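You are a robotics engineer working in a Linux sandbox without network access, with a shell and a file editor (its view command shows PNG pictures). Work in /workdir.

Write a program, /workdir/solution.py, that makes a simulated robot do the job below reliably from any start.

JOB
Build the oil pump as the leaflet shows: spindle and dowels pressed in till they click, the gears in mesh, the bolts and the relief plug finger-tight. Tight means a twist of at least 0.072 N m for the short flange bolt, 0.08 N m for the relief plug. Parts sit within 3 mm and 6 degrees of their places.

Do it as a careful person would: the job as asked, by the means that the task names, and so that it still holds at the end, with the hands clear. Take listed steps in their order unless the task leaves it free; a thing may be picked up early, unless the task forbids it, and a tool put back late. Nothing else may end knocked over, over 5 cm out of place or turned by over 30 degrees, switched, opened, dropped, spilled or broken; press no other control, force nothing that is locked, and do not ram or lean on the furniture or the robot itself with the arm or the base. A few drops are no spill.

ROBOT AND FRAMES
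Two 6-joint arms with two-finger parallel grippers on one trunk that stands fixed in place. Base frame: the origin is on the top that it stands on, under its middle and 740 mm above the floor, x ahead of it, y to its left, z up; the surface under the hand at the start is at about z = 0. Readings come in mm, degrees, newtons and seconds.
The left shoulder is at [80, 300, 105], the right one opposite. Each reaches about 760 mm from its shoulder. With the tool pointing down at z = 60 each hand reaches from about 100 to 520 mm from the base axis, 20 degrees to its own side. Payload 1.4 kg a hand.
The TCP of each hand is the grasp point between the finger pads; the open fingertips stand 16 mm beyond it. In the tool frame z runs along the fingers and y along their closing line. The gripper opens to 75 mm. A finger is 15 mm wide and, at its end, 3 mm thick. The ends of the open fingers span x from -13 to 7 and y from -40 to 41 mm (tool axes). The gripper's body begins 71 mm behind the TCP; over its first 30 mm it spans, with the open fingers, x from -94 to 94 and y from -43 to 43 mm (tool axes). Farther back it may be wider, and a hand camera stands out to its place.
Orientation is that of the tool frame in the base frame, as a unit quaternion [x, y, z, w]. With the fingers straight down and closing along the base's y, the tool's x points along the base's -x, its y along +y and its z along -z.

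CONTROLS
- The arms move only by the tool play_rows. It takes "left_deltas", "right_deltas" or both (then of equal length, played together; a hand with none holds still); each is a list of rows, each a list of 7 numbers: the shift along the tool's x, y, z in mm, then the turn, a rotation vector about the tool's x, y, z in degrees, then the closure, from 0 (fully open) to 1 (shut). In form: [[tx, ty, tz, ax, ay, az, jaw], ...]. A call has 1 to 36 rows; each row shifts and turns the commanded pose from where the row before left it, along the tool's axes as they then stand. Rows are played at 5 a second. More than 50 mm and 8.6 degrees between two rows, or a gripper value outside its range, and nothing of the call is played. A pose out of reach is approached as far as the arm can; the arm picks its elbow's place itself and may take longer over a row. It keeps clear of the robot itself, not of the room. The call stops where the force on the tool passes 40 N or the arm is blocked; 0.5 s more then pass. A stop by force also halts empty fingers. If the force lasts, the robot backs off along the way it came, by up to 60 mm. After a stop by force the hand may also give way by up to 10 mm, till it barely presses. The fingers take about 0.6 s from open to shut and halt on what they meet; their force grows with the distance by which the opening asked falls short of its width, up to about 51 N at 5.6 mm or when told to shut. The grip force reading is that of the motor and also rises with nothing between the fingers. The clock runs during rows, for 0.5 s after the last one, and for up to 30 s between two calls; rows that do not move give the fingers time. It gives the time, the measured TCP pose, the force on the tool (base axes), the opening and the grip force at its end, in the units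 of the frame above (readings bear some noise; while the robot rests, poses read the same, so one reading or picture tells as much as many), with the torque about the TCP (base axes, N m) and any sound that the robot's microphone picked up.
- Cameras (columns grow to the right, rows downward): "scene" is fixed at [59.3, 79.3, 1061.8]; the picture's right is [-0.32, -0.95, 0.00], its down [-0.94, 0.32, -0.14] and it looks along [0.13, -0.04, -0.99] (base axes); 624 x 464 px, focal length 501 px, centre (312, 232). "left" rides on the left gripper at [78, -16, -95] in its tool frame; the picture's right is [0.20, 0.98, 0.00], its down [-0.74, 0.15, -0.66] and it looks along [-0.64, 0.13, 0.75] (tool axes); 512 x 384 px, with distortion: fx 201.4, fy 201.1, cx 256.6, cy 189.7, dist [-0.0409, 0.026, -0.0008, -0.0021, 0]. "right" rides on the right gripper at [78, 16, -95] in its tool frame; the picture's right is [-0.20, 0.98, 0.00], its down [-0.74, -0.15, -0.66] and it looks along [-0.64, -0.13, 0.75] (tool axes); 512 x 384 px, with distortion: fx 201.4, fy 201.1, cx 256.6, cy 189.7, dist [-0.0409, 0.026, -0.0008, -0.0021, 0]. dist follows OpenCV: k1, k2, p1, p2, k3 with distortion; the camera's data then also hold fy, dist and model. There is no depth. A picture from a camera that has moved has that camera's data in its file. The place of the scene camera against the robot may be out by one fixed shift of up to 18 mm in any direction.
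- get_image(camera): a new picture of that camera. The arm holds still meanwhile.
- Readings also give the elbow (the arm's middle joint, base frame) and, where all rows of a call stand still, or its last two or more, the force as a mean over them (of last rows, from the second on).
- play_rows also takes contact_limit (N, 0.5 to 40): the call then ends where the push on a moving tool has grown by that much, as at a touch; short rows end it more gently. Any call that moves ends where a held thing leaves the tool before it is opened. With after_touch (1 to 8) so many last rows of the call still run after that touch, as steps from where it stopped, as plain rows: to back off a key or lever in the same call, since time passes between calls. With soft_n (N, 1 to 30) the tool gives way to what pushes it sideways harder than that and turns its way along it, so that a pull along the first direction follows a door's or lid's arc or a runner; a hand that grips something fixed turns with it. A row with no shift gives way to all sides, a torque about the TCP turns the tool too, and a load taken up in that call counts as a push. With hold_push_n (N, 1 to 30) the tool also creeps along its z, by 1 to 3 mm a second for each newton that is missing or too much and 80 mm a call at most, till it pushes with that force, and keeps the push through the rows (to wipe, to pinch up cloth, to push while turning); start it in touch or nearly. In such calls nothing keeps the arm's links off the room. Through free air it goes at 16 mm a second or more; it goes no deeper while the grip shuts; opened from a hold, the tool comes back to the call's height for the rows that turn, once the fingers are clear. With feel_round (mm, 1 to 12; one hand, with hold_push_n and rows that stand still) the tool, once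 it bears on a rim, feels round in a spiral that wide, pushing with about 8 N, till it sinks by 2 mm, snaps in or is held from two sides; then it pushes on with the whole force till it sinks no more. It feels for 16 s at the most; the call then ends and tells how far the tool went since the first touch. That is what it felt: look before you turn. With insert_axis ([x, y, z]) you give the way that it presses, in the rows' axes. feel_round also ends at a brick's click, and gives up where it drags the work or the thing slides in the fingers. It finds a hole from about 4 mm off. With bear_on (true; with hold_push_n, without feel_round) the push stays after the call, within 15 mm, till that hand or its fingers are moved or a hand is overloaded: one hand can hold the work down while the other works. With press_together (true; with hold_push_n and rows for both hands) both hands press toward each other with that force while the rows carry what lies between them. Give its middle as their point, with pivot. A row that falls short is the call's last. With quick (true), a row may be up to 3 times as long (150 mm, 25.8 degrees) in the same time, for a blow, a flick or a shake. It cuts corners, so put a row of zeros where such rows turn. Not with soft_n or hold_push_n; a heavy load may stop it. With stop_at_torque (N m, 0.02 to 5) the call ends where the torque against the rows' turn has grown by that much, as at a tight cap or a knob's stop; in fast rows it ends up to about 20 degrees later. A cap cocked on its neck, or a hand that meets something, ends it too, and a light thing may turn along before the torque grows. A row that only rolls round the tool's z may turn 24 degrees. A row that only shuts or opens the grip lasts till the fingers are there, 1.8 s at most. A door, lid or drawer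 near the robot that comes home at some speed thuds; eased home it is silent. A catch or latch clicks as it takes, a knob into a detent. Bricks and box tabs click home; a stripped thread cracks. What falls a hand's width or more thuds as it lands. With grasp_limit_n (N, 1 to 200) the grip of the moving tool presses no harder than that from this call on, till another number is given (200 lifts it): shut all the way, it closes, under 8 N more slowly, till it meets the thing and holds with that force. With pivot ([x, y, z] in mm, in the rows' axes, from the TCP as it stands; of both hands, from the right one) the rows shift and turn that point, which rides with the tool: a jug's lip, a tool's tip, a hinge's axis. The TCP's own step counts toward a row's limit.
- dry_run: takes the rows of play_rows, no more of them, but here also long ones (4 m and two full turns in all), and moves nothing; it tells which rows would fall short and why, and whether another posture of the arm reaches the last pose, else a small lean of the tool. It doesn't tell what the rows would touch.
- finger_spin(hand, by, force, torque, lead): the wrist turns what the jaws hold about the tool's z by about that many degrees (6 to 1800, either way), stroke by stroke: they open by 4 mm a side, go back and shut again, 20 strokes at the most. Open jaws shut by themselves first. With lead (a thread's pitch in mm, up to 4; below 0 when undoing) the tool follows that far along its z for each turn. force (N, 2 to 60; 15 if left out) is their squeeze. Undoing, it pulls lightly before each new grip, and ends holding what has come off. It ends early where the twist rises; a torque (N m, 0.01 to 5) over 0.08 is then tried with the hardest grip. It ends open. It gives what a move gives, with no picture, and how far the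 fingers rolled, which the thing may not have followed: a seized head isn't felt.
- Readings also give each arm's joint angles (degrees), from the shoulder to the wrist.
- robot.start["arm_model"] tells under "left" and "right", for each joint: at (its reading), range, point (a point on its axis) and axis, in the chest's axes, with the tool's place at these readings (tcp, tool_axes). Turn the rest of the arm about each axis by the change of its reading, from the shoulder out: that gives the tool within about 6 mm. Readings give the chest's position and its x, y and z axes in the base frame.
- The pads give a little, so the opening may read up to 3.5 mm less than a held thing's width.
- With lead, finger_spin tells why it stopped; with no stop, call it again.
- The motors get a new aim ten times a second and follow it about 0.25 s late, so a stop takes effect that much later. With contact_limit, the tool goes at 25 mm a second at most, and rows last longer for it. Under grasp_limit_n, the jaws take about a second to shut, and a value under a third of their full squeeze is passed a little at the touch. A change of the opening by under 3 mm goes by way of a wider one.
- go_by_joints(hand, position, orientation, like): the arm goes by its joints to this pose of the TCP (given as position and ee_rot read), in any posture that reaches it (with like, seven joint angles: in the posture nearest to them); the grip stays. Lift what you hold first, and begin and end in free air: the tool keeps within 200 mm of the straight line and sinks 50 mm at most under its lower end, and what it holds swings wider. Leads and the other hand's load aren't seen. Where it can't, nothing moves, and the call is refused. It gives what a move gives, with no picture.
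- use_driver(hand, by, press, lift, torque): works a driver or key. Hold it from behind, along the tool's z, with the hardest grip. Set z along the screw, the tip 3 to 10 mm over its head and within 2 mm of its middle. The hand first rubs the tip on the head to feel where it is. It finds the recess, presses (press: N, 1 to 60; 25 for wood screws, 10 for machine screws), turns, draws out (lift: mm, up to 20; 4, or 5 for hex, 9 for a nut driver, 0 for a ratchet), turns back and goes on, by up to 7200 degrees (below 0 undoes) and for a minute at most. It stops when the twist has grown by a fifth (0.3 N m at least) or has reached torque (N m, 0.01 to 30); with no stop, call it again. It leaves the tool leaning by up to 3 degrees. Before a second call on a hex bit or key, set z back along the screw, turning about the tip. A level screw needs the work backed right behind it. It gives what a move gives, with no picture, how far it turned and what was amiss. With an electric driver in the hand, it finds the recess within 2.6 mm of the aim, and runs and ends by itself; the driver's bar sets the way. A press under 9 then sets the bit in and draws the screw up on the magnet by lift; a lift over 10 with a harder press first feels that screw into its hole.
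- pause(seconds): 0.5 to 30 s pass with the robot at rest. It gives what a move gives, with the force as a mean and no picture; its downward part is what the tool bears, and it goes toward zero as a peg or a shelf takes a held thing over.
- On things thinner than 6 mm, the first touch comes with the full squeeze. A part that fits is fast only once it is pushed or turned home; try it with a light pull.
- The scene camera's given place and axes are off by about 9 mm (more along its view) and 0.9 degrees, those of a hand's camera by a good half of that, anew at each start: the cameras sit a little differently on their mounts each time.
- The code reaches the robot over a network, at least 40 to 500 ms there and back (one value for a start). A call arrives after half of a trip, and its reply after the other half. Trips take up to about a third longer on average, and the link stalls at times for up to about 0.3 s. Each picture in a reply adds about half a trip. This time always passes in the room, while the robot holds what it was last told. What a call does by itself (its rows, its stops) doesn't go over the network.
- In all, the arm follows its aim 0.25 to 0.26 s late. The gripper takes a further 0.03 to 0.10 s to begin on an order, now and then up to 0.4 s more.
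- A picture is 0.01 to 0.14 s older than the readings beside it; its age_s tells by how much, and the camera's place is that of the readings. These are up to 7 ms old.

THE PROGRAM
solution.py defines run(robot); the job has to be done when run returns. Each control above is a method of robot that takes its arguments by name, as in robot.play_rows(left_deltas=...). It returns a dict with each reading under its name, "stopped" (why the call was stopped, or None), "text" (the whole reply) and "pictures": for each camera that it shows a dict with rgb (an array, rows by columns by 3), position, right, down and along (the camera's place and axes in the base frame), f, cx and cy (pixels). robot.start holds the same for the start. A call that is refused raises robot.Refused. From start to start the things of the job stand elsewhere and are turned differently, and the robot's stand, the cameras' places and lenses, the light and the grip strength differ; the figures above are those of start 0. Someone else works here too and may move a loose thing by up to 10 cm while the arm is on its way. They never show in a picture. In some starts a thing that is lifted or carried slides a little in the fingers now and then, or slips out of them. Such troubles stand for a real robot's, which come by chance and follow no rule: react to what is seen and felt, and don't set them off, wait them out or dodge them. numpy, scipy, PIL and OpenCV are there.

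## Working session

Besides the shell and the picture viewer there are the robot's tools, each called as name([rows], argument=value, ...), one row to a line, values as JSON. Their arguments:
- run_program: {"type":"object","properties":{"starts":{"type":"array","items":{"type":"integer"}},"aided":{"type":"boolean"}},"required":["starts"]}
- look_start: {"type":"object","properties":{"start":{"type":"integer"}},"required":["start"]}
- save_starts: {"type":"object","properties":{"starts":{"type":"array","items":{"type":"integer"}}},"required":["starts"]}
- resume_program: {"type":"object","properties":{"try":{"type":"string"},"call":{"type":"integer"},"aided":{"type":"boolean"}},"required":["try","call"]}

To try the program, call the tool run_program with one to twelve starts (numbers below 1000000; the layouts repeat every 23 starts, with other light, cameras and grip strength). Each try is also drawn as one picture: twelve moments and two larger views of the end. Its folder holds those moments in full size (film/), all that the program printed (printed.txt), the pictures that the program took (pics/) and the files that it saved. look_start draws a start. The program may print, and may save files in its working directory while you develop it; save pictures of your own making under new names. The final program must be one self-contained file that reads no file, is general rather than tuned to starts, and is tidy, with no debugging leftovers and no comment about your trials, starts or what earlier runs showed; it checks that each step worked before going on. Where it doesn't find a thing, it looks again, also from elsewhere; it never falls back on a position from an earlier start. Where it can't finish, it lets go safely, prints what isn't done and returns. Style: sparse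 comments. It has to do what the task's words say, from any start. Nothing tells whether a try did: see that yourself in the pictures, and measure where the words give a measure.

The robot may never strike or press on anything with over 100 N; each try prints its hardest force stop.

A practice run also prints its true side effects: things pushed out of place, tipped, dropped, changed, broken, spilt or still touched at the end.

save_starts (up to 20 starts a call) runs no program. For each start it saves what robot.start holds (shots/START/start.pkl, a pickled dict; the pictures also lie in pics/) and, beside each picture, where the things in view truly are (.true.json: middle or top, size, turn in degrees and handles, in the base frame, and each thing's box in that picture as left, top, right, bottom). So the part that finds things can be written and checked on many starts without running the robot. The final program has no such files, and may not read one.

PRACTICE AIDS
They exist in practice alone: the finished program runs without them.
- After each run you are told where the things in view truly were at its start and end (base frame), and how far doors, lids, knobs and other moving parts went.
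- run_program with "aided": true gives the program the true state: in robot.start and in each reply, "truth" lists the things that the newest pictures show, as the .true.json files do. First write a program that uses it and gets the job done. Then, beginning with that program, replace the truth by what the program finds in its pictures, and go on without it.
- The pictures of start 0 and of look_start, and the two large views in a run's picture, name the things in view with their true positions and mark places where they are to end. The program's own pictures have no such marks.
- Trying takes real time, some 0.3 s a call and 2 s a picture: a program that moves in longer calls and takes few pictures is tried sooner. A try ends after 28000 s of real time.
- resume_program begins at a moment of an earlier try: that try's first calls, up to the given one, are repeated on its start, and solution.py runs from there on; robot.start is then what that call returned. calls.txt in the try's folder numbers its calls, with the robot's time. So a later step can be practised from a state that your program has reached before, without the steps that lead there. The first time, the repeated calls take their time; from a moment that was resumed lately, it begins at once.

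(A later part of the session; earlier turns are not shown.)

```bash
cd /workdir; cat src/d_*.py src/e_*.py src/f_*.py
```

```text
# ----------------------------------------------------------------- fingers

# Outlines of the left hand's fingers as its camera sees them, y counted from the pad's face.
FINGER_OUTLINES = np.array([
    [[5.8, -25.2, -61.2], [5.9, -25.15, -53.7], [5.7, -7.55, -11.7], [5.65, -2.6, 15.9],
     [4.0, 0.0, 17.35], [-12.2, 0.1, 10.0], [-46.4, -1.9, -31.1]],
    [[4.1, 25.0, -64.2], [5.4, 23.45, -48.6], [5.9, 7.55, -11.7], [5.85, 2.65, 15.45],
     [4.5, 0.35, 16.05], [-7.5, 0.05, 14.55], [-52.6, 2.3, -37.0]]])


def finger_corners(side, opening):
    corners = FINGER_OUTLINES + np.array([-0.5, 0.5])[:, None, None] * [0, opening, 0]
    return corners * [1, 1 if side == "left" else -1, 1]


def finger_edges(side, opening, kind=ANY):
    points, normals, tangents = [], [], []
    eye = nominal_mount(side)[:3, 3]
    for corners, inner_from in zip(finger_corners(side, opening), (45, 9)):
        counts = (5, 16, 12, 3) + ((7, 14) if opening >= inner_from else ())
        for a, b, count in zip(corners, corners[1:], counts):
            points += [a + (b - a) * (k + 0.75) / (count + 0.5) for k in range(count)]
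            tangents += [unit(b - a)] * count
            normals += [unit(np.cross(a - eye, b - a)) * np.sign(corners[0, 1])] * count
    return Edges(points, normals, kind, tangents)


def paint(mask, pixels, value, grow=0):
    hull = cv2.convexHull(np.rint(np.clip(pixels, -2000, 2000) * 8).astype(np.int32))
    cv2.fillConvexPoly(mask, hull, value, shift=3)
    if grow:
        cv2.polylines(mask, [hull], True, value, 2 * grow, shift=3)


def box_corners(low, high):
    return np.array(list(itertools.product(*zip(low, high))), float)


def hide_gripper(view, mount, grow=3):
    half = max(view.opening / 2 + 27, 45)
    hulls = [box_corners((-95, -half, -64), (6, half, -54)), box_corners((-95, -85, -150), (-20, 85, -60))]
    for corners in finger_corners(view.camera, view.opening):
        pad = np.array([[6, corners[4, 1], -12], [6, corners[4, 1], -60]])
        hulls += [np.vstack([corners[2:], pad]), np.vstack([corners[:3], corners[6:], pad])]
    for hull in hulls:
        paint(view.free, view.pixels(apply(inverse(mount), hull)), 0, grow)


def carried(pose):
    """Matrix that turns a small move in a pose's own frame into one in its parent's frame."""
    out = np.zeros((6, 6))
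    out[:3, :3] = out[3:, 3:] = pose[:3, :3]
    out[:3, 3:] = np.cross(pose[:3, 3], pose[:3, :3].T).T
    return out


def camera_spread(camera_pose, shift, turn):
    """The doubt about a camera's pose, as a covariance of moves in the frame it is given in."""
    gain = carried(camera_pose) * np.r_[[shift] * 3, [turn] * 3]
    return gain @ gain.T


def find_mount(views):
    """The true place of a hand camera on its gripper, from the fingers' outlines."""
    side = views[0].camera
    pose, spread = inverse(nominal_mount(side)), camera_spread(nominal_mount(side), 5.0, 0.4 * DEG)
    looks, fits = [(view, pose, finger_edges(side, view.opening)) for view in views], []
    for view in views:
        view.free = np.ones_like(view.free)
    for view, depth in itertools.product(views[:3], (-7, 0, 7)):
        edges = finger_edges(side, view.opening, DARK)
        back = np.r_[depth * pose[2, :3], 0, 0, 0]
        shift, _ = best_shift(view, *edges.in_picture(view, pose @ twist(back)), edges.kinds, 21)
        start = back + move_for_shift(view, pose @ twist(back), edges.points, shift, spread)
        fits.append(fit_edges(looks[:4], spread, (5, 3, 2), start))
    move, _, _ = fit_edges(looks, spread, (2, 1.5, 1.5), max(fits, key=lambda fit: fit[2])[0])
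    return inverse(pose @ twist(move))


# -------------------------------------------------------- self-calibration

LINK_MASSES = np.array([0, 1.4, 1.0, 0.45, 0.4, 0.75])
LINK_CENTRES = np.array([[0, 0, 0], [0, 0, 130], [-55, 0, 120], [-55, 0, 55], [0, 0, 0], [0, 0, 70.0]])

# Usual value and spread of each error of an arm: joint zeros, sag, play and two harmonics
# (degrees), then the shift and turn of the base and of the camera.
ERROR_MEAN, ERROR_SPREAD = np.array([
    [[0, 0, 0, -0.5, 0, 0], [0.8, 0.8, 1.0, 2.5, 2.0, 2.0]],
    [[0, 0.04, 0.05, 0.28, 0.25, 0], [0, 0.03, 0.06, 0.15, 0.3, 0]],
    [[0, 0, 0, 0.2, 0.15, 0], [0, 0, 0, 0.07, 0.12, 0]],
    [[0, 0, 0, 0, 0, 0], [0.3, 0.2, 0.2, 0.25, 0.25, 0.12]],
    [[0, 0, 0, 0, 0, 0], [0.3, 0.2, 0.2, 0.25, 0.3, 0.1]],
    [[0, 0, 0, 0, -0.7 * DEG, 0], [12, 8, 6, 0.5 * DEG, 0.5 * DEG, 0]],
    [[0, 0, 0, 0, 0, 0], [0.3, 0.3, 0.4, 0.12 * DEG, 0.1 * DEG, 0.15 * DEG]],
]).transpose(1, 0, 2).reshape(2, -1)


def joint_screws(frames):
    """For each joint, the move in the base frame that one radian of it gives."""
    axes = np.einsum("kij,kj->ki", frames[:6, :3, :3], JOINT_AXES)
    return np.hstack([np.cross(frames[:6, :3, 3], axes), axes]).T


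def joint_error_terms(side, joints):
    frames = link_frames(side, joints)
    centres = np.einsum("kij,kj->ki", frames[:6, :3, :3], LINK_CENTRES) + frames[:6, :3, 3]
    weights = -9.81e-3 * LINK_MASSES[:, None] * UP
    loads = np.cumsum(np.hstack([weights, np.cross(centres, weights)])[::-1], 0)[::-1]
    torque = (loads * joint_screws(frames).T).sum(1)
    terms = np.ones(6), torque, np.tanh(torque / 0.1), np.sin(joints), np.cos(joints)
    return np.hstack([np.diag(term) for term in terms]) * DEG


class ArmModel:
    """Where an arm truly is, given what its motors read."""

    def __init__(self, side):
        self.side, self.errors, self.mount = side, ERROR_MEAN.copy(), nominal_mount(side)

    def base(self):
        return frame(BASES[self.side]) @ twist(self.errors[30:36]) @ frame(-BASES[self.side])

    def true_joints(self, joints, terms=None):
        return joints + (joint_error_terms(self.side, joints) if terms is None else terms) @ self.errors[:30]

    def tool(self, posture):
        return self.base() @ forward(self.side, posture)

    def centres(self, posture, spheres):
        return apply(self.base(), sphere_centres(self.side, posture, spheres))

    def camera(self, joints, terms=None):
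        """The camera's pose, and how each error moves it."""
        terms = joint_error_terms(self.side, joints) if terms is None else terms
        frames = self.base() @ link_frames(self.side, self.true_joints(joints, terms))
        pose = frames[6] @ self.mount @ twist(self.errors[36:])
        return pose, np.hstack([joint_screws(frames) @ terms, carried(frame(BASES[self.side])), carried(pose)])

    def margin(self, posture):
        """Degrees left to the joints' ends, which hold both for the true angles and for the read ones."""
        return min(joint_margin(posture), joint_margin(posture - self.errors[:6] * DEG)) / DEG

    def posture(self, pose, give=0.0, margin=0.0):
        """True joints for a tool pose, or None; to reach it, the tool may lean outwards by give degrees."""
        pose = inverse(self.base()) @ pose
        tip = apply(pose, TIP)
        axis = unit(np.cross(tip - BASES[self.side], UP))
        for tilt in (0, 0.5, 1, 1.5, 2, 2.5, 3, 4, 6, 9, 12, 16, 20, 25, 30):
            if tilt <= give:
                posture = solve_joints(self.side, frame(tip, rot(tilt * DEG * axis)) @ frame(-tip) @ pose)
                if posture is not None and self.margin(posture) > margin:
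                    return posture
        return None

    def readings(self, posture):
        joints = posture - self.errors[:6] * DEG
        for _ in range(2):
            joints = joints + posture - self.true_joints(joints)
        return joints


class Sighting:
    """A thing's pose as a hand camera saw it; the spot is shared until the thing is moved."""

    def __init__(self, view, spot, pose, information):
        self.side, self.joints, self.spot, self.pose = view.camera, view.joints, spot, pose
        self.terms = joint_error_terms(view.camera, view.joints)
        wobble = camera_spread(inverse(pose), 0.3, 0.08 * DEG)
        self.information = np.linalg.solve(np.eye(6) + information @ wobble, information)


class Spot:
    def __init__(self, pose):
        self.pose = pose


def adjust(models, sightings, rounds):
    """Finds the arms' errors and the things' places on the bench that explain all sightings."""
    spots = list({id(s.spot): s.spot for s in sightings}.values())
    n, planar = len(ERROR_MEAN), [0, 1, 5]
    first = {id(spot): 2 * n + 3 * k for k, spot in enumerate(spots)}
    misfits = []
    for tolerance in rounds:
        matrix = np.diag(np.r_[np.ones(2 * n), np.tile([1e-4, 1e-4, 1.0], len(spots))])
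        pull = np.zeros(len(matrix))
        pull[:2 * n] = np.concatenate([(ERROR_MEAN - models[side].errors) / (ERROR_SPREAD + 1e-12) for side in SIDES])
        misfits = []
        for s in sightings:
            camera, gains = models[s.side].camera(s.joints, s.terms)
            off = inverse(camera @ s.pose) @ s.spot.pose
            miss = np.r_[off[:3, 3], rot_log(off[:3, :3])]
            slide = carried(frame(rotation=s.spot.pose[:3, :3].T))[:, planar]
            slope = np.hstack([carried(inverse(s.spot.pose)) @ gains * ERROR_SPREAD, -slide])
            misfits.append(float(miss @ s.information @ miss))
            weighted = slope.T @ s.information / (1 + misfits[-1] / tolerance ** 2)
            at = np.r_[np.arange(n) + n * SIDES.index(s.side), np.arange(3) + first[id(s.spot)]]
            matrix[np.ix_(at, at)] += weighted @ slope
            pull[at] += weighted @ miss
        step = np.linalg.solve(matrix, pull)
        for k, side in enumerate(SIDES):
            models[side].errors = models[side].errors + step[k * n:(k + 1) * n] * ERROR_SPREAD
        for spot, (x, y, turn) in zip(spots, step[2 * n:].reshape(-1, 3)):
            spot.pose = frame(spot.pose[:3, 3] + [x, y, 0], rot_z(turn) @ spot.pose[:3, :3])
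    return np.array(misfits)


# -------------------------------------------------------------------- arms

class Trouble(Exception):
    """Something didn't go as meant."""


class Detour(Trouble):
    """Nothing went wrong, but the work has to be planned anew."""


class Stuck(Exception):
    """The job can't be finished."""


# hold: the part's pose in the tool's frame; attitude: for a part that was only pinched anyhow, how the hand stood
Load = collections.namedtuple("Load", "kind hold attitude", defaults=[None])

DITHER = np.outer([0.6, -0.5, 0.4, -0.3, 0.2, -0.1, 0, 0], [1, 1, -1, 1, 1, 1]) * DEG
STIFFNESS = np.array([80, 83, 59, 11, 11, 11]) * 1e3


def between(a, b, step, turn=8.0):
    """Poses on the straight way from a to b, without a."""
    shift, swing = b[:3, 3] - a[:3, 3], rot_log(b[:3, :3] @ a[:3, :3].T)
    count = max(1, math.ceil(length(shift) / step), math.ceil(length(swing) / (turn * DEG)))
    return [frame(a[:3, 3] + s * shift, rot(s * swing) @ a[:3, :3]) for s in np.arange(1, count + 1) / count]


class Arm:
    """Moves one arm. Poses are true ones; commands are poses as the motors read them."""

    def __init__(self, rig, side):
        self.rig, self.side, self.model = rig, side, ArmModel(side)
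        self.command, self.opening, self.load, self.barred = self.read_pose(), 75.0, None, []

    def is_barred(self, pose):
        return any(length((pose - other)[:3, 3]) < 10 and np.linalg.norm((pose - other)[:3, :3]) < 0.22 for other in self.barred)

    def reading(self, name):
        return np.asarray(self.rig.readings[f"{self.side}_{name}"], float)

    def width(self):
        return float(self.reading("gripper_width"))

    def read_pose(self):
        return frame(self.reading("position"), Rotation.from_quat(self.reading("ee_rot")).as_matrix())

    def joints(self, command=None):
        joints = solve_joints(self.side, self.read_pose() if command is None else command)
        return joints_from_reading(self.side, self.reading("joint angles")) if joints is None else joints

    def posture(self, command=None):
        return self.model.true_joints(self.joints(command))

    def pose(self, command=None):
        return self.model.tool(self.posture(command))

    def aim(self, pose, force=0.0):
        """The command for a pose; with a force, the one that presses down so hard there."""
        posture = self.model.posture(shifted(pose, -force * UP), 30)
        if posture is None:
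            raise Trouble(f"a pose is out of the {self.side} arm's reach")
        frames, push = link_frames(self.side, posture), -force / 2 * UP
        bend = joint_screws(frames).T @ np.r_[push, np.cross(apply(frames[6], TIP), push)] / STIFFNESS
        return forward(self.side, np.clip(self.model.readings(posture) + bend, JOINT_LOW - DEG, JOINT_HIGH + DEG))

    def row(self, start, end):
        step = inverse(start) @ end
        return [*map(float, np.r_[step[:3, 3], rot_log(step[:3, :3]) / DEG]), 1 - self.opening / 75]

    def play(self, rows, **options):
        """Each row is a command, or an opening for the fingers. Tells whether no torque stop came."""
        deltas = []
        for row in rows:
            if np.ndim(row) == 0:
                row, self.opening = self.command, float(row)
            for command in between(self.command, row, 48, 25 if options.get("quick") else 8.5):
                deltas.append(self.row(self.command, command))
                self.command = command
        for k in range(0, len(deltas), 36):
            reply = self.rig.call("play_rows", **{f"{self.side}_deltas": deltas[k:k + 36]}, **options)
            stopped, short = reply["stopped"] or "", "out of reach" in reply["text"]
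            lost = self.load is not None and ("left the tool" in stopped or self.width() < 3)
            if stopped or short or (lost and k + 36 < len(deltas)):
                self.command = self.read_pose()
            if lost:
                self.rig.bench.lose(self.load.kind, self.pose()[:3, 3], dropped=True)
                self.load = None
                with contextlib.suppress(Trouble):
                    self.play([self.width() + 8])
                raise Trouble("it slipped from the fingers")
            if stopped and "torque grew" not in stopped:
                raise Trouble(stopped)
            if stopped or short:
                return not stopped
        return True

    def way_to(self, pose, step):
        return [self.aim(stop) for stop in between(self.pose(self.command), pose, step)]

    def line(self, pose, step=14.0, still=1):
        commands = self.way_to(pose, step)
        self.play(commands + commands[-1:] * still)

    def way_through(self, postures):
        stops, commands = [self.joints(self.command)] + [self.model.readings(posture) for posture in postures], []
        for a, b in zip(stops, stops[1:]):
            for count in itertools.count(1):
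                poses = forward(self.side, np.linspace(a, b, count + 1))
                cosines = (np.einsum("kij,kij->k", poses[1:, :3, :3], poses[:-1, :3, :3]) - 1) / 2
                if length(np.diff(poses[:, :3, 3], axis=0)).max() < 42 and cosines.min() > math.cos(8.4 * DEG):
                    break
            commands += list(poses[1:])
        return commands + commands[-1:] * 2

    def clear_of_itself(self, commands):
        truly = forward(self.side, self.posture(commands[-1]))
        stops = [self.command] + commands[::-1 - len(commands) // 35][::-1] + [truly]
        reply = self.rig.call("dry_run", **{f"{self.side}_deltas": [self.row(a, b) for a, b in zip(stops, stops[1:])]})
        return "would meet" not in reply["text"]

    def shake(self, commands):
        """Follows commands and shakes off the joints' friction at their end."""
        self.play(commands + list(forward(self.side, self.joints(commands[-1]) + DITHER)))

    def anchor(self, share):
        """Takes a share of the arm's miss for a standing error, which later moves then make up for."""
        joints = self.joints(self.command)
        self.command = forward(self.side, joints + share * (self.joints() - joints))

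    def settle(self, pose, tolerance=1.2):
        for slack in (0, 0.2, 0.4, 0.7, 4):
            self.shake(self.way_to(pose, 14))
            miss = length((apply(self.pose(), TIP) - apply(pose, TIP)) * [1, 1, 0.6])
            if miss < tolerance + slack:
                return
            if miss > 9:
                break
            self.anchor(3 / miss if miss > 4 else 0.4)
        self.barred.append(pose)
        raise Trouble(f"the {self.side} hand doesn't get to its place")

    def let_go(self, opening):
        self.load = None
        for rows in ([self.read_pose()] * 2, [opening]):
            with contextlib.suppress(Trouble):
                self.play(rows)
```

```bash
cd /workdir; cat src/g_*.py
```

```text
# ------------------------------------------------------------------ things

MAT, STEEL, BLACK, GOLD, BLUE, COPPER, FLANK, MIRROR = range(8)


def circle(radius):
    angles = np.arange(0, 360, 20) * DEG
    return radius * np.column_stack([np.cos(angles), np.sin(angles)])


def hexagon(flats):
    angles = np.arange(30, 360, 60) * DEG
    return flats / math.sqrt(3) * np.column_stack([np.cos(angles), np.sin(angles)])


def gear_outline():
    half = np.array([[11.0, -2.0, 0], [15.3, -2.5, 0], [19.2, -0.7, 0]])
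    tooth = np.vstack([half, half[::-1] * [1, -1, 1]])
    return np.vstack([tooth @ rot_z(k * TOOTH).T for k in range(9)])[:, :2]


def oblong(half_x, half_y):
    return box_corners((-half_x, -half_y), (half_x, half_y))


def leaflet_edges():
    edges = Edges([(x, 0, 0) for x in range(-200, 201, 16)], [(0, -1, 0)] * 26, SOLID)
    for s, z in itertools.product((-1, 1), np.repeat([12, 39, 66, 99], 3)):
        edges += Edges([(s * 210, 0.463 * z, z)], [(s, 0, 0)], BRIGHT, [(0, 0.42, 0.907)])
    return edges


def holes(places, z, radius):
    return [ring(x, y, z, radius, DARK) for x, y in places]


def pocket(x, y):
    rim = ring(x, y, 34, 19.65, ANY, 2.5)
    return rim[rim.points[:, 0] * np.sign(x) > 2]


class Kind:
    """A sort of thing: slices from its foot up, each with two heights, an outline and materials.

    The top of a large thing is given by its rim and the marks on it."""

    def __init__(self, name, slices, count=1, period=None, tilts=(0,), top=()):
        self.name, self.slices, self.count, self.period, self.tilts, self.top = name, slices, count, period, tilts, top
        self.edges = sum(top[1:], top[0]) if top else None
        self.height = slices[-1][1]
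        self.materials = {material for piece in slices for material in piece[3:]}
        self.hulls = [np.vstack([np.column_stack([outline, np.full(len(outline), z)]) for z in (low, high)])
                      for low, high, outline, *_ in slices]
        self.corners = np.vstack(self.hulls)
        self.box = box_corners(self.corners.min(0), self.corners.max(0))
        self.radius = length(self.corners - self.height / 2 * UP).max()
        self.centre = np.average([hull.mean(0) for hull in self.hulls], 0, [np.ptp(hull, axis=0).prod() for hull in self.hulls])

    def middle(self, pose):
        return apply(pose, self.height / 2 * UP)

    def resting(self, place, yaw=0.0, tilt=0.0):
        """The pose with the middle over a place and the lowest point level with it."""
        pose = frame(rotation=rot_z(yaw) @ rot([0, tilt, 0])) @ frame(-self.height / 2 * UP)
        return shifted(pose, place - apply(pose, self.corners)[:, 2].min() * UP)

    def slabs(self, pose):
        slabs = []
        for hull in self.hulls:
            middle, half = hull.mean(0), np.ptp(hull, axis=0) / 2
            radius = length((hull - middle)[:, :2]).max()
            sizes = (*half, 5) if len(hull) == 8 else (radius, radius, half[2], radius)
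            slabs.append((inverse(pose @ frame(middle)), sizes))
        return slabs

    def draw(self, labels, pixels, eye_height):
        ends = np.cumsum([2 * len(outline) for _, _, outline, _, _ in self.slices])[:-1]
        pieces = zip(self.slices, np.split(np.rint(np.clip(pixels, -3000, 3000) * 8).astype(np.int32), ends))
        for (low, high, _, side, face), rims in sorted(pieces, key=lambda piece: -abs(piece[0][0] + piece[0][1] - 2 * eye_height)):
            under, over = np.split(rims, 2)
            if side == FLANK:
                for share in np.linspace(0, 1, 9):
                    cv2.fillPoly(labels, [(under + share * (over - under)).astype(np.int32)], side, shift=3)
            else:
                cv2.fillConvexPoly(labels, cv2.convexHull(rims), side, shift=3)
            if not low < eye_height < high:
                cv2.fillPoly(labels, [over if eye_height > high else under], face, shift=3)

    def silhouette(self, view, pose):
        """Those rims of the slices that bound the part's picture; the pose leads into the camera's frame."""
        points, normals = [], []
        for rim in (half for hull in self.hulls for half in np.split(hull, 2)):
            for a, b in zip(rim, np.roll(rim, -1, 0)):
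                count = math.ceil(length(b - a) / 1.3)
                points += [a + (b - a) * (k + 0.5) / count for k in range(count)]
                normals += [unit(np.cross(b - a, UP))] * count
        rims, drawn = Edges(points, normals, ANY), np.zeros(np.multiply(view.size[::-1], 4), np.uint8)
        self.draw(drawn, 4 * view.pixels(apply(pose, self.corners)), inverse(pose)[2, 3])
        pixels, outwards = rims.in_picture(view, pose)
        return rims[sample(drawn, 4 * (pixels + np.array([0.45, 1.2, 2.2])[:, None, None] * outwards)).max(0) == 0]


TOOTH, FLAT = 40 * DEG, 60 * DEG
BOLT_HOLES, DOWEL_HOLES = [(-39, -20), (39, 20), (-39, 20), (39, -20)], [(-44.5, 0), (44.5, 0)]
IDLER_AXIS, DRIVE_AXIS, TOWER_AXIS = (-16, 0), (16, 0), (78, 0)

DOWEL = Kind("dowel", [(0, 1.2, circle(3.8), GOLD, GOLD), (1.2, 21.8, circle(5), GOLD, GOLD),
                       (21.8, 23, circle(3.8), GOLD, GOLD)], 2, tilts=(0, 90))
SPINDLE = Kind("spindle", [(0, 1.2, circle(4.6), MIRROR, MIRROR), (1.2, 38.3, circle(6), MIRROR, STEEL),
                           (38.3, 40, circle(4.4), STEEL, STEEL)], tilts=(0, 90))
IDLER = Kind("idler gear", [(0, 19.9, gear_outline(), FLANK, STEEL), (19.9, 20, circle(6.2), FLANK, FLANK)],
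             period=TOOTH, tilts=(0, 90))
DRIVE = Kind("drive gear", [(0, 10.3, circle(6), FLANK, STEEL), (10.3, 30.3, gear_outline(), FLANK, STEEL),
                            (30.3, 55.8, circle(6), MIRROR, STEEL), (55.8, 56.5, circle(5), STEEL, STEEL)],
             period=TOOTH, tilts=(0, 52, 90, 116))
BOLT = Kind("bolt", [(0, 25, circle(4), BLACK, BLACK), (25, 27, circle(8.5), BLACK, BLACK),
                     (27, 36, hexagon(13), BLACK, BLACK)], 4, FLAT, (0, 80, 180))
PLUNGER = Kind("plunger", [(0, 17.3, circle(8), GOLD, GOLD), (17.3, 18, circle(7), GOLD, GOLD)], tilts=(0, 90))
PLUG = Kind("relief plug", [(0, 15, circle(6), BLUE, BLUE), (15, 23, circle(8), MIRROR, STEEL),
                            (23, 24.5, circle(12), COPPER, COPPER), (24.5, 36.5, hexagon(19), STEEL, STEEL)],
            period=FLAT, tilts=(0, 76, 180))
SMALL = DOWEL, SPINDLE, IDLER, DRIVE, BOLT, PLUNGER, PLUG

TOWER_BORE = ring(*TOWER_AXIS, 49.2, 8.5, DARK)
BODY = Kind("pump body", [(0, 34, oblong(54, 29)), (0, 30, oblong(12, 14) + (66, 0)), (0, 49.5, circle(15) + TOWER_AXIS)],
            top=[rounded_rim(54, 29, 34, 9, SOLID), *holes(BOLT_HOLES, 34, 4.15), *holes(DOWEL_HOLES, 34, 5.15),
                 pocket(*IDLER_AXIS), pocket(*DRIVE_AXIS), TOWER_BORE])
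COVER = Kind("cover", [(0, 15, oblong(54, 29))], period=2 * math.pi,
             top=[rounded_rim(54, 29, 9.4, 9.4, SOLID), *holes(BOLT_HOLES, 14.4, 4.55), *holes(DOWEL_HOLES, 9.6, 5.2),
                  ring(*IDLER_AXIS, 14.5, 6.2, BRASS), ring(*DRIVE_AXIS, 15.4, 9.9, DARK)])
BOLT_RACK = Kind("bolt holder", [(0, 22, oblong(72, 42))],
                 top=[rounded_rim(72, 42, 22, 5.5, BRIGHT), *holes([(48, 0)], 22, 8.45),
                      *holes([(-46, 23), (0, 23), (-46, -23), (0, -23)], 22, 4.35)])
PARTS_RACK = Kind("parts holder", [(0, 14, oblong(70, 46))],
                  top=[rounded_rim(70, 46, 14, 5.5, BRIGHT), *holes([(46, -25)], 14, 8.4),
                       *holes([(-46, 23), (46, 23)], 14, 6.35), *holes([(-46, -25), (0, -25)], 14, 5.35)])
LARGE = BODY, COVER, BOLT_RACK, PARTS_RACK

POLE = Kind("pole", [(0, 50, circle(51)), (50, 115, circle(47)), (115, 250, circle(29)), (250, 700, circle(29))],
            top=[ring(0, 0, 0, 48.5, SOLID, 3)])
PLATE = Kind("base plate", [(0, 3, oblong(38, 102))], top=[rounded_rim(36, 100, 2, 6, SOLID)])
PLINTH = Kind("room over a base plate", [(0, 55, oblong(34, 103))])


def evidence(cues):
    """For each material, from -1 to 1, how much more a pixel looks like it than like the mat."""
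    dark, solid, yellow = np.moveaxis(cues, -1, 0)
    mat = ((solid < 0.25) & (dark < 0.55) & (abs(yellow) < 0.08)).astype(np.float32)
    dark = dark - cv2.GaussianBlur(mat * dark, (0, 0), 7) / (cv2.GaussianBlur(mat, (0, 0), 7) + 0.02)
    tinted = 4 * np.maximum(abs(yellow) - 0.08, 0)
    black = (dark + 0.5 * np.minimum(solid, 1)) / 0.9 - tinted
    steel = np.minimum(solid / 0.95, 1) - 1.5 * np.maximum(dark - 0.3, 0) - np.maximum(solid - 1.15, 0) - tinted
    amounts = [0 * dark + 0.5, steel, black, yellow / 0.46, -yellow / 0.34, solid / 1.6 - tinted / 2, black, steel]
    return 2 * np.clip(amounts, 0, 1) - 1


class Patch:
    """The piece of a picture round a place, enlarged, to compare drawn parts with."""

    def __init__(self, view, place, radius, cell=0.3):
        self.view = view
        pixels = view.project(place + radius * np.vstack([np.eye(3), -np.eye(3), box_corners([-0.6] * 3, [0.6] * 3)]))
        self.low = np.clip(pixels.min(0), 0, np.subtract(view.size, 4)).astype(int)
        high = np.clip(pixels.max(0), self.low + 4, view.size).astype(int)
        cut = np.s_[self.low[1]:high[1], self.low[0]:high[0]]
        self.zoom = int(np.clip(round(length(place - view.pose[:3, 3]) / view.focal[0] / cell), 2, 4))
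        gains = evidence(view.cues[cut])
        telling = (view.plain[cut] > 0) | (gains[STEEL:FLANK].max(0) < -0.2) | (gains[[GOLD, BLUE]].max(0) > -0.2)
        self.free = cv2.resize(telling.astype(np.uint8), None, fx=self.zoom, fy=self.zoom, interpolation=cv2.INTER_NEAREST)
        self.gains = [cv2.resize(cv2.GaussianBlur(gain * telling, (0, 0), 0.6), None, fx=self.zoom, fy=self.zoom) for gain in gains]

    def compare(self, kind, pose):
        """The evidence for a part in this pose and the most that there could be, in pixels."""
        pixels = (self.view.project(apply(pose, kind.corners)) - self.low + 0.5) * self.zoom - 0.5
        low, high = (np.clip(bound, 0, self.free.shape[::-1]).astype(int) for bound in (pixels.min(0), pixels.max(0) + 2))
        if (high <= low).any():
            return np.zeros(2)
        cut = np.s_[low[1]:high[1], low[0]:high[0]]
        labels = np.zeros((high - low)[::-1], np.uint8)
        kind.draw(labels, pixels - low, (self.view.pose[:3, 3] - pose[:3, 3]) @ pose[:3, 2])
        labels *= self.free[cut]
        total = np.zeros(2)
        for material in kind.materials:
            inside = labels == material
            weight = {FLANK: 0.3, MIRROR: 1 - abs(pose[2, 2])}.get(material, 1.0)
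            total += weight * np.array([self.gains[material][cut][inside].sum(), np.count_nonzero(inside)])
        return total / self.zoom ** 2


def fit_part(kind, patches, posed, starts, steps, doubt=None, effort=150):
    """Tunes the numbers that posed turns into a pose; gives them, the evidence and its most."""
    def totals(numbers):
        return sum((patch.compare(kind, posed(numbers)) for patch in patches), np.zeros(2))

    def cost(numbers):
        return (doubt(numbers) if doubt else 0) - totals(numbers)[0]

    numbers = min(np.array(starts, float), key=cost)
    for size in (1.0, -0.3):
        simplex = numbers + size * np.vstack([np.zeros(len(steps)), np.diag(steps)])
        options = dict(initial_simplex=simplex, maxfev=effort // 2, xatol=0.02, fatol=0.2)
        numbers = optimize.minimize(cost, numbers, method="Nelder-Mead", options=options).x
    return numbers, *totals(numbers)


def resting_pose(kind, tilt, level, numbers):
    return kind.resting(np.array([numbers[0], numbers[1], level]), numbers[2] / 12, tilt)
```

```bash
cd /workdir; cat src/h_*.py
```

```text
# ------------------------------------------------------- what is on the bench

class Thing:
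    """Its spot is replaced whenever it may have moved. The pose of a vague thing is no more than a guess."""

    def __init__(self, kind, pose, vague=False):
        self.kind, self.spot, self.vague = kind, Spot(pose), vague

    @property
    def pose(self):
        return self.spot.pose

    def middle(self):
        return self.kind.middle(self.pose)

    def tilt(self):
        return math.acos(np.clip(self.pose[2, 2], -1, 1))

    def yaw(self):
        return math.atan2(-self.pose[0, 1], self.pose[1, 1])


def shade(view, mask, points, value=0, grow=2):
    points = apply(inverse(view.pose), points)
    points = points[points[:, 2] > 0.42 * length(points[:, :2])]
    if len(points) > 2:
        paint(mask, view.pixels(points), value, grow)


def matlike(cues):
    dark, solid, yellow = np.moveaxis(cues, -1, 0)
    return 1 - np.clip(np.maximum(np.maximum(solid, dark - 0.15 + solid / 2) / 0.85, abs(yellow) / 0.35), 0, 1)


def inside_by(outline, place):
    return cv2.pointPolygonTest(outline, (float(place[0]), float(place[1])), True)


def stroke(angle, half):
    end = np.rint(half * np.array([math.cos(angle), math.sin(angle)])).astype(int)
    return cv2.line(np.zeros((2 * half + 1,) * 2, np.uint8), half - end, half + end, 1)


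def find_walls(view):
    """The mat's far edges as outward normals and offsets: the bench's back may rise there."""
    mat = (matlike(cv2.blur(view.cues, (5, 5))) > 0.6).astype(np.uint8)
    count, labels, stats, _ = cv2.connectedComponentsWithStats(cv2.morphologyEx(mat, cv2.MORPH_OPEN, np.ones((5, 5))))
    large = [k for k in range(1, count) if stats[k, cv2.CC_STAT_AREA] > 400]
    if not large:
        return []
    pixels = cv2.approxPolyDP(cv2.convexHull(np.argwhere(np.isin(labels, large))[:, ::-1]), 3, True)[:, 0].astype(float)
    corners, walls = view.on_plane(pixels, 0)[:, :2], []
    for k in range(len(corners)):
        normal = unit((corners[k] - corners[k - 1])[::-1] * [1, -1])
        normal *= np.sign(normal @ (corners[k] - corners.mean(0)))
        if normal[0] > 0.5 and length(corners[k] - corners[k - 1]) > 500 and view.sees((pixels[k] + pixels[k - 1]) / 2):
            walls.append((normal, max(normal @ corners[k] + 30, 620)))
    return walls


def best_match(views, edges, poses, gap):
    """The pose at which edges agree best with many pictures, comparing so far to each side of them."""
    scores, usual = np.zeros(len(poses)), edges.moved(poses[len(poses) // 2])
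    sides = np.array([[apply(pose, edges.points + s * edges.normals) for pose in poses] for s in (-gap, gap)])
    for view in views:
        inner, outer = view.project(sides)
        agree = np.clip(edge_contrast(sample(view.cues, inner), sample(view.cues, outer), edges.kinds), 0, 1)
        facing = ((view.pose[:3, 3] - usual.points) * usual.normals).sum(1) > 20
        scores += ((agree - 0.2) * view.sees(inner) * (facing | (edges.points[:, 2] > 0))).sum(1)
    return poses[scores.argmax()]


def fit_upright(views, edges, pose, span, turn):
    shifts, turns = np.linspace(-span, span, 17), np.unique(np.linspace(-turn, turn, 5))
    return best_match(views, edges, [pose @ frame((x, y, 0), rot_z(yaw)) for x in shifts for y in shifts for yaw in turns], span / 9)


class Bench:
    """Where things are, as far as the pictures have shown it."""

    CELL = 2.5
    GRID = ground_grid((-60, -720), (720, 720), CELL)
    BALL = unit(np.vstack([np.eye(3), -np.eye(3), box_corners([-1] * 3, [1] * 3)])) * 1.15
    SHEET = np.array([(x, y, z) for x in range(-215, 216, 43) for z in range(0, 271, 30) for y in (0.463 * z - 5, 193 - 0.26 * z)])

    def __init__(self, models):
        self.models, self.sightings, self.things, self.fitted = models, [], [], []
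        self.fixtures = [Thing(POLE, frame())] + [Thing(PLATE, frame(base)) for base in BASES.values()]
        self.leaflet, self.walls, self.mat = None, [], None
        self.clutter, self.from_clutter = np.zeros(self.GRID.shape[:2], np.uint8), None
        self.hints, self.letdowns, self.dropped_at = collections.defaultdict(list), [], None

    def all(self, kind):
        return [thing for thing in self.things if thing.kind is kind]

    def body(self):
        return self.all(BODY)[0]

    def missing(self, kind):
        return kind.count - len(self.all(kind)) - sum(other is kind for other, _ in self.fitted)

    def seat_of(self, kind):
        return next((seat for other, seat in self.fitted if other is kind), None)

    def lose(self, kind, place, dropped=False):
        self.hints[kind].append(place)
        if dropped:
            self.dropped_at = place

    def forget(self, thing):
        """Gives up a thing that wasn't as it seemed."""
        self.things.remove(thing)
        self.letdowns.append(thing.middle())
        self.lose(thing.kind, thing.middle())

    def put(self, kind, pose):
        tilt = min(np.multiply(kind.tilts, DEG), key=lambda each: abs(math.cos(each) - pose[2, 2]))
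        yaw = math.atan2(pose[1, 2], pose[0, 2]) if tilt else heading(pose)
        self.things.append(Thing(kind, kind.resting(kind.middle(pose) * [1, 1, 0], yaw, tilt)))

    def contents(self, without=None):
        items = [(thing.kind, thing.pose) for thing in self.things + self.fixtures if thing is not without]
        return items + [(kind, body.pose @ seat) for kind, seat in self.fitted for body in self.all(BODY) if body is not without]

    def slabs(self, without=None):
        return [slab for kind, pose in self.contents(without) for slab in (PLINTH if kind is PLATE else kind).slabs(pose)]

    def space_at(self, points, without=None):
        cells = (points - self.GRID[0, 0])[None, :, 1::-1] / self.CELL
        gaps = [slab_distance(points, self.slabs(without)), sample(self.from_clutter, cells)[0],
                [inside_by(self.mat, point) for point in points]]
        return np.min(gaps + ([] if self.leaflet is None else [leaflet_distance(points, self.leaflet)]), 0)

    def edges(self, kind):
        if kind is not BODY:
            return kind.edges
        lid = self.seat_of(COVER)
        edges = BODY.edges if lid is None else COVER.edges.moved(lid) + TOWER_BORE
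        for part, seat in self.fitted:
            if part in (BOLT, PLUG) or lid is None and part is not SPINDLE:
                edges = edges[length((edges.points - seat[:3, 3])[:, :2]) > part.box[:, 0].max() + 1]
        return edges

    def share_seen(self, view, thing, border=3):
        return view.sees(view.project(apply(thing.pose, self.edges(thing.kind).points)), border).mean()

    def prepare(self, view, without=None):
        """Gives a hand's picture its true pose and marks where it shows more than mat."""
        model = self.models[view.camera]
        view.pose = model.camera(view.joints)[0]
        view.free = np.ones_like(view.free)
        hide_gripper(view, model.mount)
        for hull in view.load.kind.hulls if view.load else ():
            paint(view.free, view.pixels(apply(inverse(model.mount) @ view.load.hold, hull)), 0, 4)
        view.plain = view.free.copy()
        hulls = [apply(pose, hull) for kind, pose in self.contents(without) for hull in kind.hulls]
        for side, joints in view.arms.items():
            spheres = np.vstack([arm_spheres(side, 40), (0, 18, 0, -5, 62)])
            spheres = spheres[(spheres[:, 4] > 15) & (spheres[:, 0] < (3 if side == view.camera else 7))]
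            centres = self.models[side].centres(self.models[side].true_joints(joints), spheres)
            hulls += [centre + radius * self.BALL for centre, radius in zip(centres, spheres[:, 4])]
        if self.leaflet is not None:
            hulls.append(apply(self.leaflet, self.SHEET))
        for hull in hulls:
            shade(view, view.plain, hull)

    def sight(self, view, thing, doubt, span):
        """A sighting of a large thing near where it is thought to be, or None."""
        edges, pose = self.edges(thing.kind), inverse(view.pose) @ thing.pose
        if self.share_seen(view, thing) < 0.12 + doubt / 30 or length(pose[:3, 3]) > 480:
            return None
        bare = np.ones_like(view.free)
        for part, seat in self.fitted if thing.kind is BODY else ():
            for hull in (apply(seat, hull) for hull in part.hulls):
                if hull[:, 2].max() > 52:
                    paint(bare, view.pixels(apply(pose, np.maximum(hull, (-np.inf, -np.inf, 44)))), 0, 2)
        edges = edges[sample(bare, edges.in_picture(view, pose)[0][None])[0] > 0]
        pixels, normals = edges.in_picture(view, pose)
        spread = camera_spread(inverse(pose), doubt, doubt * DEG / 3)
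        shift, _ = best_shift(view, pixels, normals, edges.kinds, span, 2)
        start = move_for_shift(view, pose, edges.points, shift, spread)
        move, information, found = fit_edges([(view, pose, edges)], spread, (7, 5, 4, 3, 2, 1.5), start)
        if found < (0.55 if thing.kind in (BODY, COVER) else 0.9):
            return None
        return Sighting(view, thing.spot, pose @ twist(move), information)

    def locate(self, view, thing, point=(0, 0, 0)):
        """Corrects a thing's place from a close picture. Gives its pose, with a point of it where that picture has it, or None."""
        if thing.kind in SMALL:
            return self.locate_small(view, thing)
        trial = Thing(thing.kind, thing.pose)
        sighting = self.sight(view, trial, 3, 8)
        if sighting is None:
            trial.spot.pose, score = search(view, self.edges(thing.kind), thing.pose[:2, 3] - 125, thing.pose[:2, 3] + 125)
            sighting = self.sight(view, trial, 3, 8) if score > 0.5 else None
        if sighting is None:
            return None
        self.sightings.append(sighting)
        self.calibrate((30, 6, 4, 4))
        if sighting not in self.sightings:
            return None
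        thing.spot, seen = trial.spot, self.models[view.camera].camera(view.joints)[0] @ sighting.pose
        return shifted(thing.pose, apply(seen, point) - apply(thing.pose, point))

    def locate_small(self, view, thing):
        kind, tilt = thing.kind, thing.tilt()
        self.prepare(view, thing)
        turns = np.arange(-2, 3) * kind.period / 5 if kind.period and not 0.1 < tilt < 3 else [0]
        starts = [(*(thing.middle()[:2] + shift), 12 * (thing.yaw() + turn))
                  for turn in turns for shift in itertools.product((0, -2.5, 2.5), repeat=2)]
        posed = functools.partial(resting_pose, kind, tilt, 0)
        numbers, score, most = fit_part(kind, [Patch(view, thing.middle(), kind.radius + 22)], posed, starts, [1.5, 1.5, 1.5])
        if score < 0.25 * most + 3 or length(numbers[:2] - thing.middle()[:2]) > 10:
            return None
        thing.spot = Spot(posed(numbers))
        return thing.pose

    def measure_load(self, view):
        """The load as it truly sits in the fingers. One picture can't tell a small lean from a shift."""
        (kind, hold, _), model, view = view.load, self.models[view.camera], copy.copy(view)
        view.free = np.ones_like(view.free)
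        hide_gripper(view, model.mount, 2)
        tip, part = inverse(model.mount) @ frame(TIP), frame(-TIP) @ hold

        def fit(slide, lean, play):
            spread = np.diag(np.square([0.3, 0.25, 0.3, 0.5 * DEG, play * DEG, (3 if kind.period == TOOTH else 0.5) * DEG]))
            spread[:3, :3] += np.outer(*[(1.2, 0, 1.2)] * 2)
            start = np.array([slide, 0, slide, 0, lean * DEG, 0])
            edges = Edges(kind.edges.points, kind.edges.normals, ANY) if kind is COVER else kind.silhouette(view, tip @ twist(start) @ part)
            move, _, found = fit_edges([(view, tip, edges.moved(part))], spread, (3, 2, 1.5, 1.5), start)
            return found - 0.02 * length(move[:3]) - 0.4 * abs(move[4]), move

        for leans, play in (((0, -7, 7), 2.5), ((0,), 0.25)):
            found, move = max((fit(slide, lean, play) for slide in (0, -1.5, 1.5, 3) for lean in leans), key=lambda each: each[0])
            if abs(move[4]) > 3.5 * DEG:
                break
        return Load(kind, frame(TIP) @ twist(move) @ part if found > 0.4 else hold)

    def read_teeth(self, view, kind):
        """Notes how a fitted gear's teeth stand. Tells whether they were seen."""
        seat, angles = self.seat_of(kind), np.arange(0, 360, 4) * DEG
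        points = seat[:3, 3] * [1, 1, 0] + np.array([rot_z(angle) @ (radius, 0, 34) for radius in (14, 15, 16, 17) for angle in angles])
        pixels = view.project(apply(self.body().pose, points))
        seen = view.sees(pixels)
        if seen.mean() < 0.4:
            return False
        light = -sample(view.cues, pixels[None])[0, seen, 0]
        wave = np.mean((light - light.mean()) * np.exp(9j * np.tile(angles, 4)[seen])) / (light.std() + 0.02)
        if abs(wave) > 0.25:
            seat[:3, :3] = rot_z(np.angle(wave) / 9)
        return abs(wave) > 0.25

    def shows_plunger(self, view):
        pixels = view.project(apply(self.body().pose, ring(*TOWER_AXIS, 51, 4, ANY).points))
        return view.sees(pixels).all() and np.median(sample(view.cues, pixels[None])[0, :, 0]) > 0.5

    def shows_fitted(self, view, kind):
        if self.locate(view, self.body()) is None:
            return False
        return kind is COVER or (self.shows_plunger(view) if kind is PLUNGER else self.read_teeth(view, kind))

    def calibrate(self, rounds=(6, 4, 4)):
        if self.sightings:
            misfits = adjust(self.models, self.sightings, rounds)
            self.sightings = [s for s, misfit in zip(self.sightings, misfits) if misfit < 40]

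    def find_large(self, kind, views):
        best, score = None, 0.74
        for view in sorted(views, key=lambda view: abs(view.pose[1, 3])):
            if score < 0.88:
                middle = view.on_plane(view.centre - (0, 60), 0)[:2]
                best, score = max((best, score), search(view, self.edges(kind), middle - 240, middle + 240), key=lambda hit: hit[1])
        return best

    def find_leaflet(self, view):
        pose, score = search(view, leaflet_edges(), (300, -500), (750, 500), 4.0, np.arange(-160, -19, 1.5) * DEG)
        if score > 0.62:
            self.leaflet = pose

    def take_in(self, views):
        """Finds the large things in the first pictures and calibrates the arms on them."""
        for doubt, span, rounds in ((8, 40, (1000, 100, 20, 6, 4, 4)), (5, 20, (20, 6, 4, 4)), (3, 8, (6, 4, 4))):
            for view in views:
                self.prepare(view)
            for kind in LARGE:
                if self.missing(kind) and (pose := self.find_large(kind, views)) is not None:
                    self.things.append(Thing(kind, pose))
            large = [thing for thing in self.things if thing.kind in LARGE]
            for thing in large if self.sightings else ():
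                thing.spot.pose = best_match(views, thing.kind.edges, [thing.pose, thing.pose @ HALF_TURN], 1.8)
            self.sightings = [s for view in views for thing in large if (s := self.sight(view, thing, doubt, span))]
            self.calibrate(rounds)
            self.things = [thing for thing in self.things if any(s.spot is thing.spot for s in self.sightings)]
        for fixture in self.fixtures:
            fixture.spot.pose = fit_upright(views, fixture.kind.edges, fixture.pose, 20, 0)
        if self.leaflet is not None:
            for span, turn in ((96, 4 * DEG), (32, 2 * DEG), (12, 1 * DEG)):
                self.leaflet = fit_upright(views, leaflet_edges(), self.leaflet, span, turn)

    def strangeness(self, views, points):
        """For each point, the share of the pictures that show something unknown there, and their weight."""
        total = np.zeros(points.shape[:2] + (2,), np.float32)
        for view in views:
            mat, local = matlike(view.cues), apply(inverse(view.pose), points)
            telling = (view.plain > 0) | (mat > 0.6)
            weight = (local[..., 2] > 0.45 * length(local)) * (length(local) < 620) * (400 / length(local)) ** 2
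            total += sample(np.dstack([telling * (1 - mat), telling]).astype(np.float32), view.pixels(local)) * weight[..., None]
        return total[..., 0] / (total[..., 1] + 0.1), total[..., 1]

    def map_mat(self, views):
        share, weight = self.strangeness(views, self.GRID + 5 * UP)
        if self.mat is None:
            bare = cv2.erode(((share < 0.3) & (weight > 0.3)).astype(np.uint8), np.ones((9, 9)))
            self.mat = cv2.convexHull(self.GRID[bare > 0, :2].astype(np.float32))
        self.clutter[weight > 1] = share[weight > 1] > 0.6
        self.clutter[self.clutter > 0] = slab_distance(self.GRID[self.clutter > 0] + 5 * UP, self.slabs()) > 15
        clear = 1 - cv2.morphologyEx(self.clutter, cv2.MORPH_OPEN, np.ones((3, 3)))
        self.from_clutter = self.CELL * cv2.distanceTransform(clear, cv2.DIST_L2, 3)

    def unexplained(self, views, outline, level):
        """Places on a level surface where all pictures show something small that isn't known."""
        peaks = []
        for height in (5, 19, 37):
            share, _ = self.strangeness(views, self.GRID + (level + height) * UP)
            long = np.max([cv2.morphologyEx(share, cv2.MORPH_OPEN, stroke(k * 15 * DEG, 14)) for k in range(12)], 0)
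            peaks.append(cv2.GaussianBlur(share - long, (0, 0), 0.8))
        peak = np.max(peaks, 0)
        labels, count = ndimage.label((peak > 0.3) & (peak > 0.7 * cv2.dilate(peak, np.ones((7, 7)))))
        places = [self.GRID[labels == k].mean(0) for k in 1 + np.argsort(ndimage.minimum(-peak, labels, range(1, count + 1)))]
        return [place + level * UP for place in places if inside_by(outline, place) > 0 and self.could_rest(place + level * UP)]

    def could_rest(self, place):
        reach = min(length((place - base)[:2]) for base in BASES.values())
        return place[0] > -15 and 66 < reach < 625 and slab_distance(place + 6 * UP, self.slabs()) > 0.3

    def patches(self, views, place, radius, count=4):
        place = place + 15 * UP
        clear = [view for view in views if view.sees(view.project(place)) and length(view.pose[:3, 3] - place) < 620]
        around = place + 14 * self.BALL

        def worth(view):
            return sample(view.plain, view.project(around)[None]).mean() ** 2 / length(view.pose[:3, 3] - place)
        return [Patch(view, place, radius, 0.3 if len(views) == 1 else 0.5) for view in sorted(clear, key=worth)[-count:]]

    def identify(self, views, place, kinds=SMALL):
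        """The small part that explains the pictures round a place best, after its quality."""
        patches, tries = self.patches(views, place, 58), []
        for kind in kinds:
            for tilt in np.multiply(kind.tilts, DEG):
                yaws = np.arange(12) * 30 * DEG if 0 < tilt < 3 else np.arange(4) * kind.period / 4 if kind.period else [0]
                starts = [(*place[:2], 12 * yaw) for yaw in yaws]
                posed = functools.partial(resting_pose, kind, tilt, place[2])
                tries.append((*fit_part(kind, patches, posed, starts, [3, 3, 3], effort=20), kind, posed))
        fits = [(*fit_part(kind, patches, posed, [numbers + (0, 0, 12 * turn)], [3, 3, 3], effort=100), kind, posed)
                for numbers, _, _, kind, posed in sorted(tries, key=lambda fit: fit[1])[-5:]
                for turn in (0, math.pi)[:1 + (kind in (BOLT, DRIVE, PLUG) and abs(posed(numbers)[2, 2]) < 0.9)]]
        numbers, score, most, kind, posed = max(fits, key=lambda fit: fit[1])
        thing = Thing(kind, posed(numbers))
        rays = [unit(patch.view.pose[:3, 3] - thing.middle()) for patch in patches if patch.compare(kind, thing.pose) @ (1, -0.2) > 1.5]
        thing.vague = all(length(a - b) < 0.2 for a, b in itertools.combinations(rays, 2))
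        letdowns = sum(length((other - thing.middle())[:2]) < 20 for other in self.letdowns)
        return score / (most + 15) * (length(numbers[:2] - place[:2]) < 22) - 0.1 * letdowns, thing

    def find_small(self, views, focus=None):
        """Adds the missing small parts. One that shows faintly or from a single side is only a hint for a closer look."""
        for view in views:
            self.prepare(view)
        self.map_mat(views)
        found = []
        for place in self.unexplained(views, self.mat, 0):
            if all(quality < 0.45 or length((thing.middle() - place)[:2]) > 12 for quality, thing in found):
                found.append(self.identify(views, place))
        for quality, thing in sorted(found, key=lambda hit: hit[1].vague - hit[0]):
            if quality > 0.2 and self.missing(thing.kind) and self.could_rest(thing.middle() * [1, 1, 0]):
                in_focus = focus is not None and length((thing.middle() - focus)[:2]) < 30
                if quality > 0.3 and (in_focus or not thing.vague):
                    self.things.append(thing)
                elif not in_focus and all(length(hint - thing.middle()) > 30 for hint in self.hints[thing.kind]):
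                    self.hints[thing.kind].insert(0, thing.middle())
        for view in views:
            self.prepare(view)
        self.map_mat(views)

    def levelled(self, view):
        """A copy of a picture in which the bare tops of the large things look like the mat."""
        view, tops = copy.copy(view), np.zeros_like(view.free)
        pieces = [(apply(pose, hull), kind, pose, k) for kind, pose in self.contents() for k, hull in enumerate(kind.hulls)]
        for hull, kind, pose, k in sorted(pieces, key=lambda piece: piece[0][:, 2].max()):
            shade(view, tops, hull)
            if kind in LARGE and k == 0:
                rim, *marks = kind.top
                shade(view, tops, apply(pose, rim.points - 2.5 * rim.normals), 1 + LARGE.index(kind), 0)
                for mark in marks:
                    shade(view, tops, apply(pose, mark.points + mark.normals))
        view.cues, view.plain = view.cues.copy(), view.plain.copy()
        for label in np.unique(tops * view.free)[1:]:
            top = tops * view.free == label
            cues = view.cues[top] - np.median(view.cues[top], 0)
            cues[:, 1] = np.clip(abs(cues[:, 0]) / 0.3 - 0.4, 0, 1)
            view.cues[top], view.plain[top] = cues, 1
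        view.cues[view.plain == 0] = 0, 1, 0
        return view

    def find_stray(self, kind, views):
        """Looks for a small part on top of the large things."""
        views, found = [self.levelled(view) for view in views], []
        for rim in (apply(pose, other.top[0].points) for other, pose in self.contents() if other in LARGE):
            outline = cv2.convexHull(rim[:, :2].astype(np.float32))
            found += [self.identify(views, place, [kind]) for place in self.unexplained(views, outline, rim[0, 2] + 0.5)]
        quality, thing = max((hit for hit in found if not hit[1].vague), key=lambda hit: hit[0], default=(0, None))
        if quality > 0.25:
            self.things.append(Thing(kind, thing.pose, vague=True))

    def find_again(self, kind, views, focus):
        if kind in SMALL:
            self.find_small(views, focus)
        elif (pose := self.find_large(kind, views)) is not None:
            self.things.append(Thing(kind, best_match(views, self.edges(kind), [pose, pose @ HALF_TURN], 1.8)))

    def sight_small(self, views):
        """Adds the small parts to what the arms are calibrated on."""
        for thing, view in itertools.product([thing for thing in self.things if thing.kind in SMALL], views):
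            corners = view.project(apply(thing.pose, thing.kind.corners))
            if not view.sees(corners, 8).all() or length(view.pose[:3, 3] - thing.middle()) > 450:
                continue
            self.prepare(view, thing)
            if sample(view.plain, corners[None]).min() == 0:
                continue
            ray = thing.middle() - view.pose[:3, 3]
            across = np.linalg.svd(ray[None])[2][1:]
            numbers, score, most = fit_part(thing.kind, [Patch(view, thing.middle(), thing.kind.radius + 20)],
                                            lambda shift: shifted(thing.pose, shift @ across), [(0, 0)], [1.5, 1.5], effort=60)
            if score > 0.5 * most:
                slope = np.hstack([across @ thing.pose[:3, :3], np.cross(thing.kind.height / 2 * UP, across @ thing.pose[:3, :3])])
                pose = inverse(view.pose) @ shifted(thing.pose, numbers @ across)
                self.sightings.append(Sighting(view, thing.spot, pose, slope.T @ slope * (view.focal[0] / 0.3 / length(ray)) ** 2))
        self.calibrate()
```

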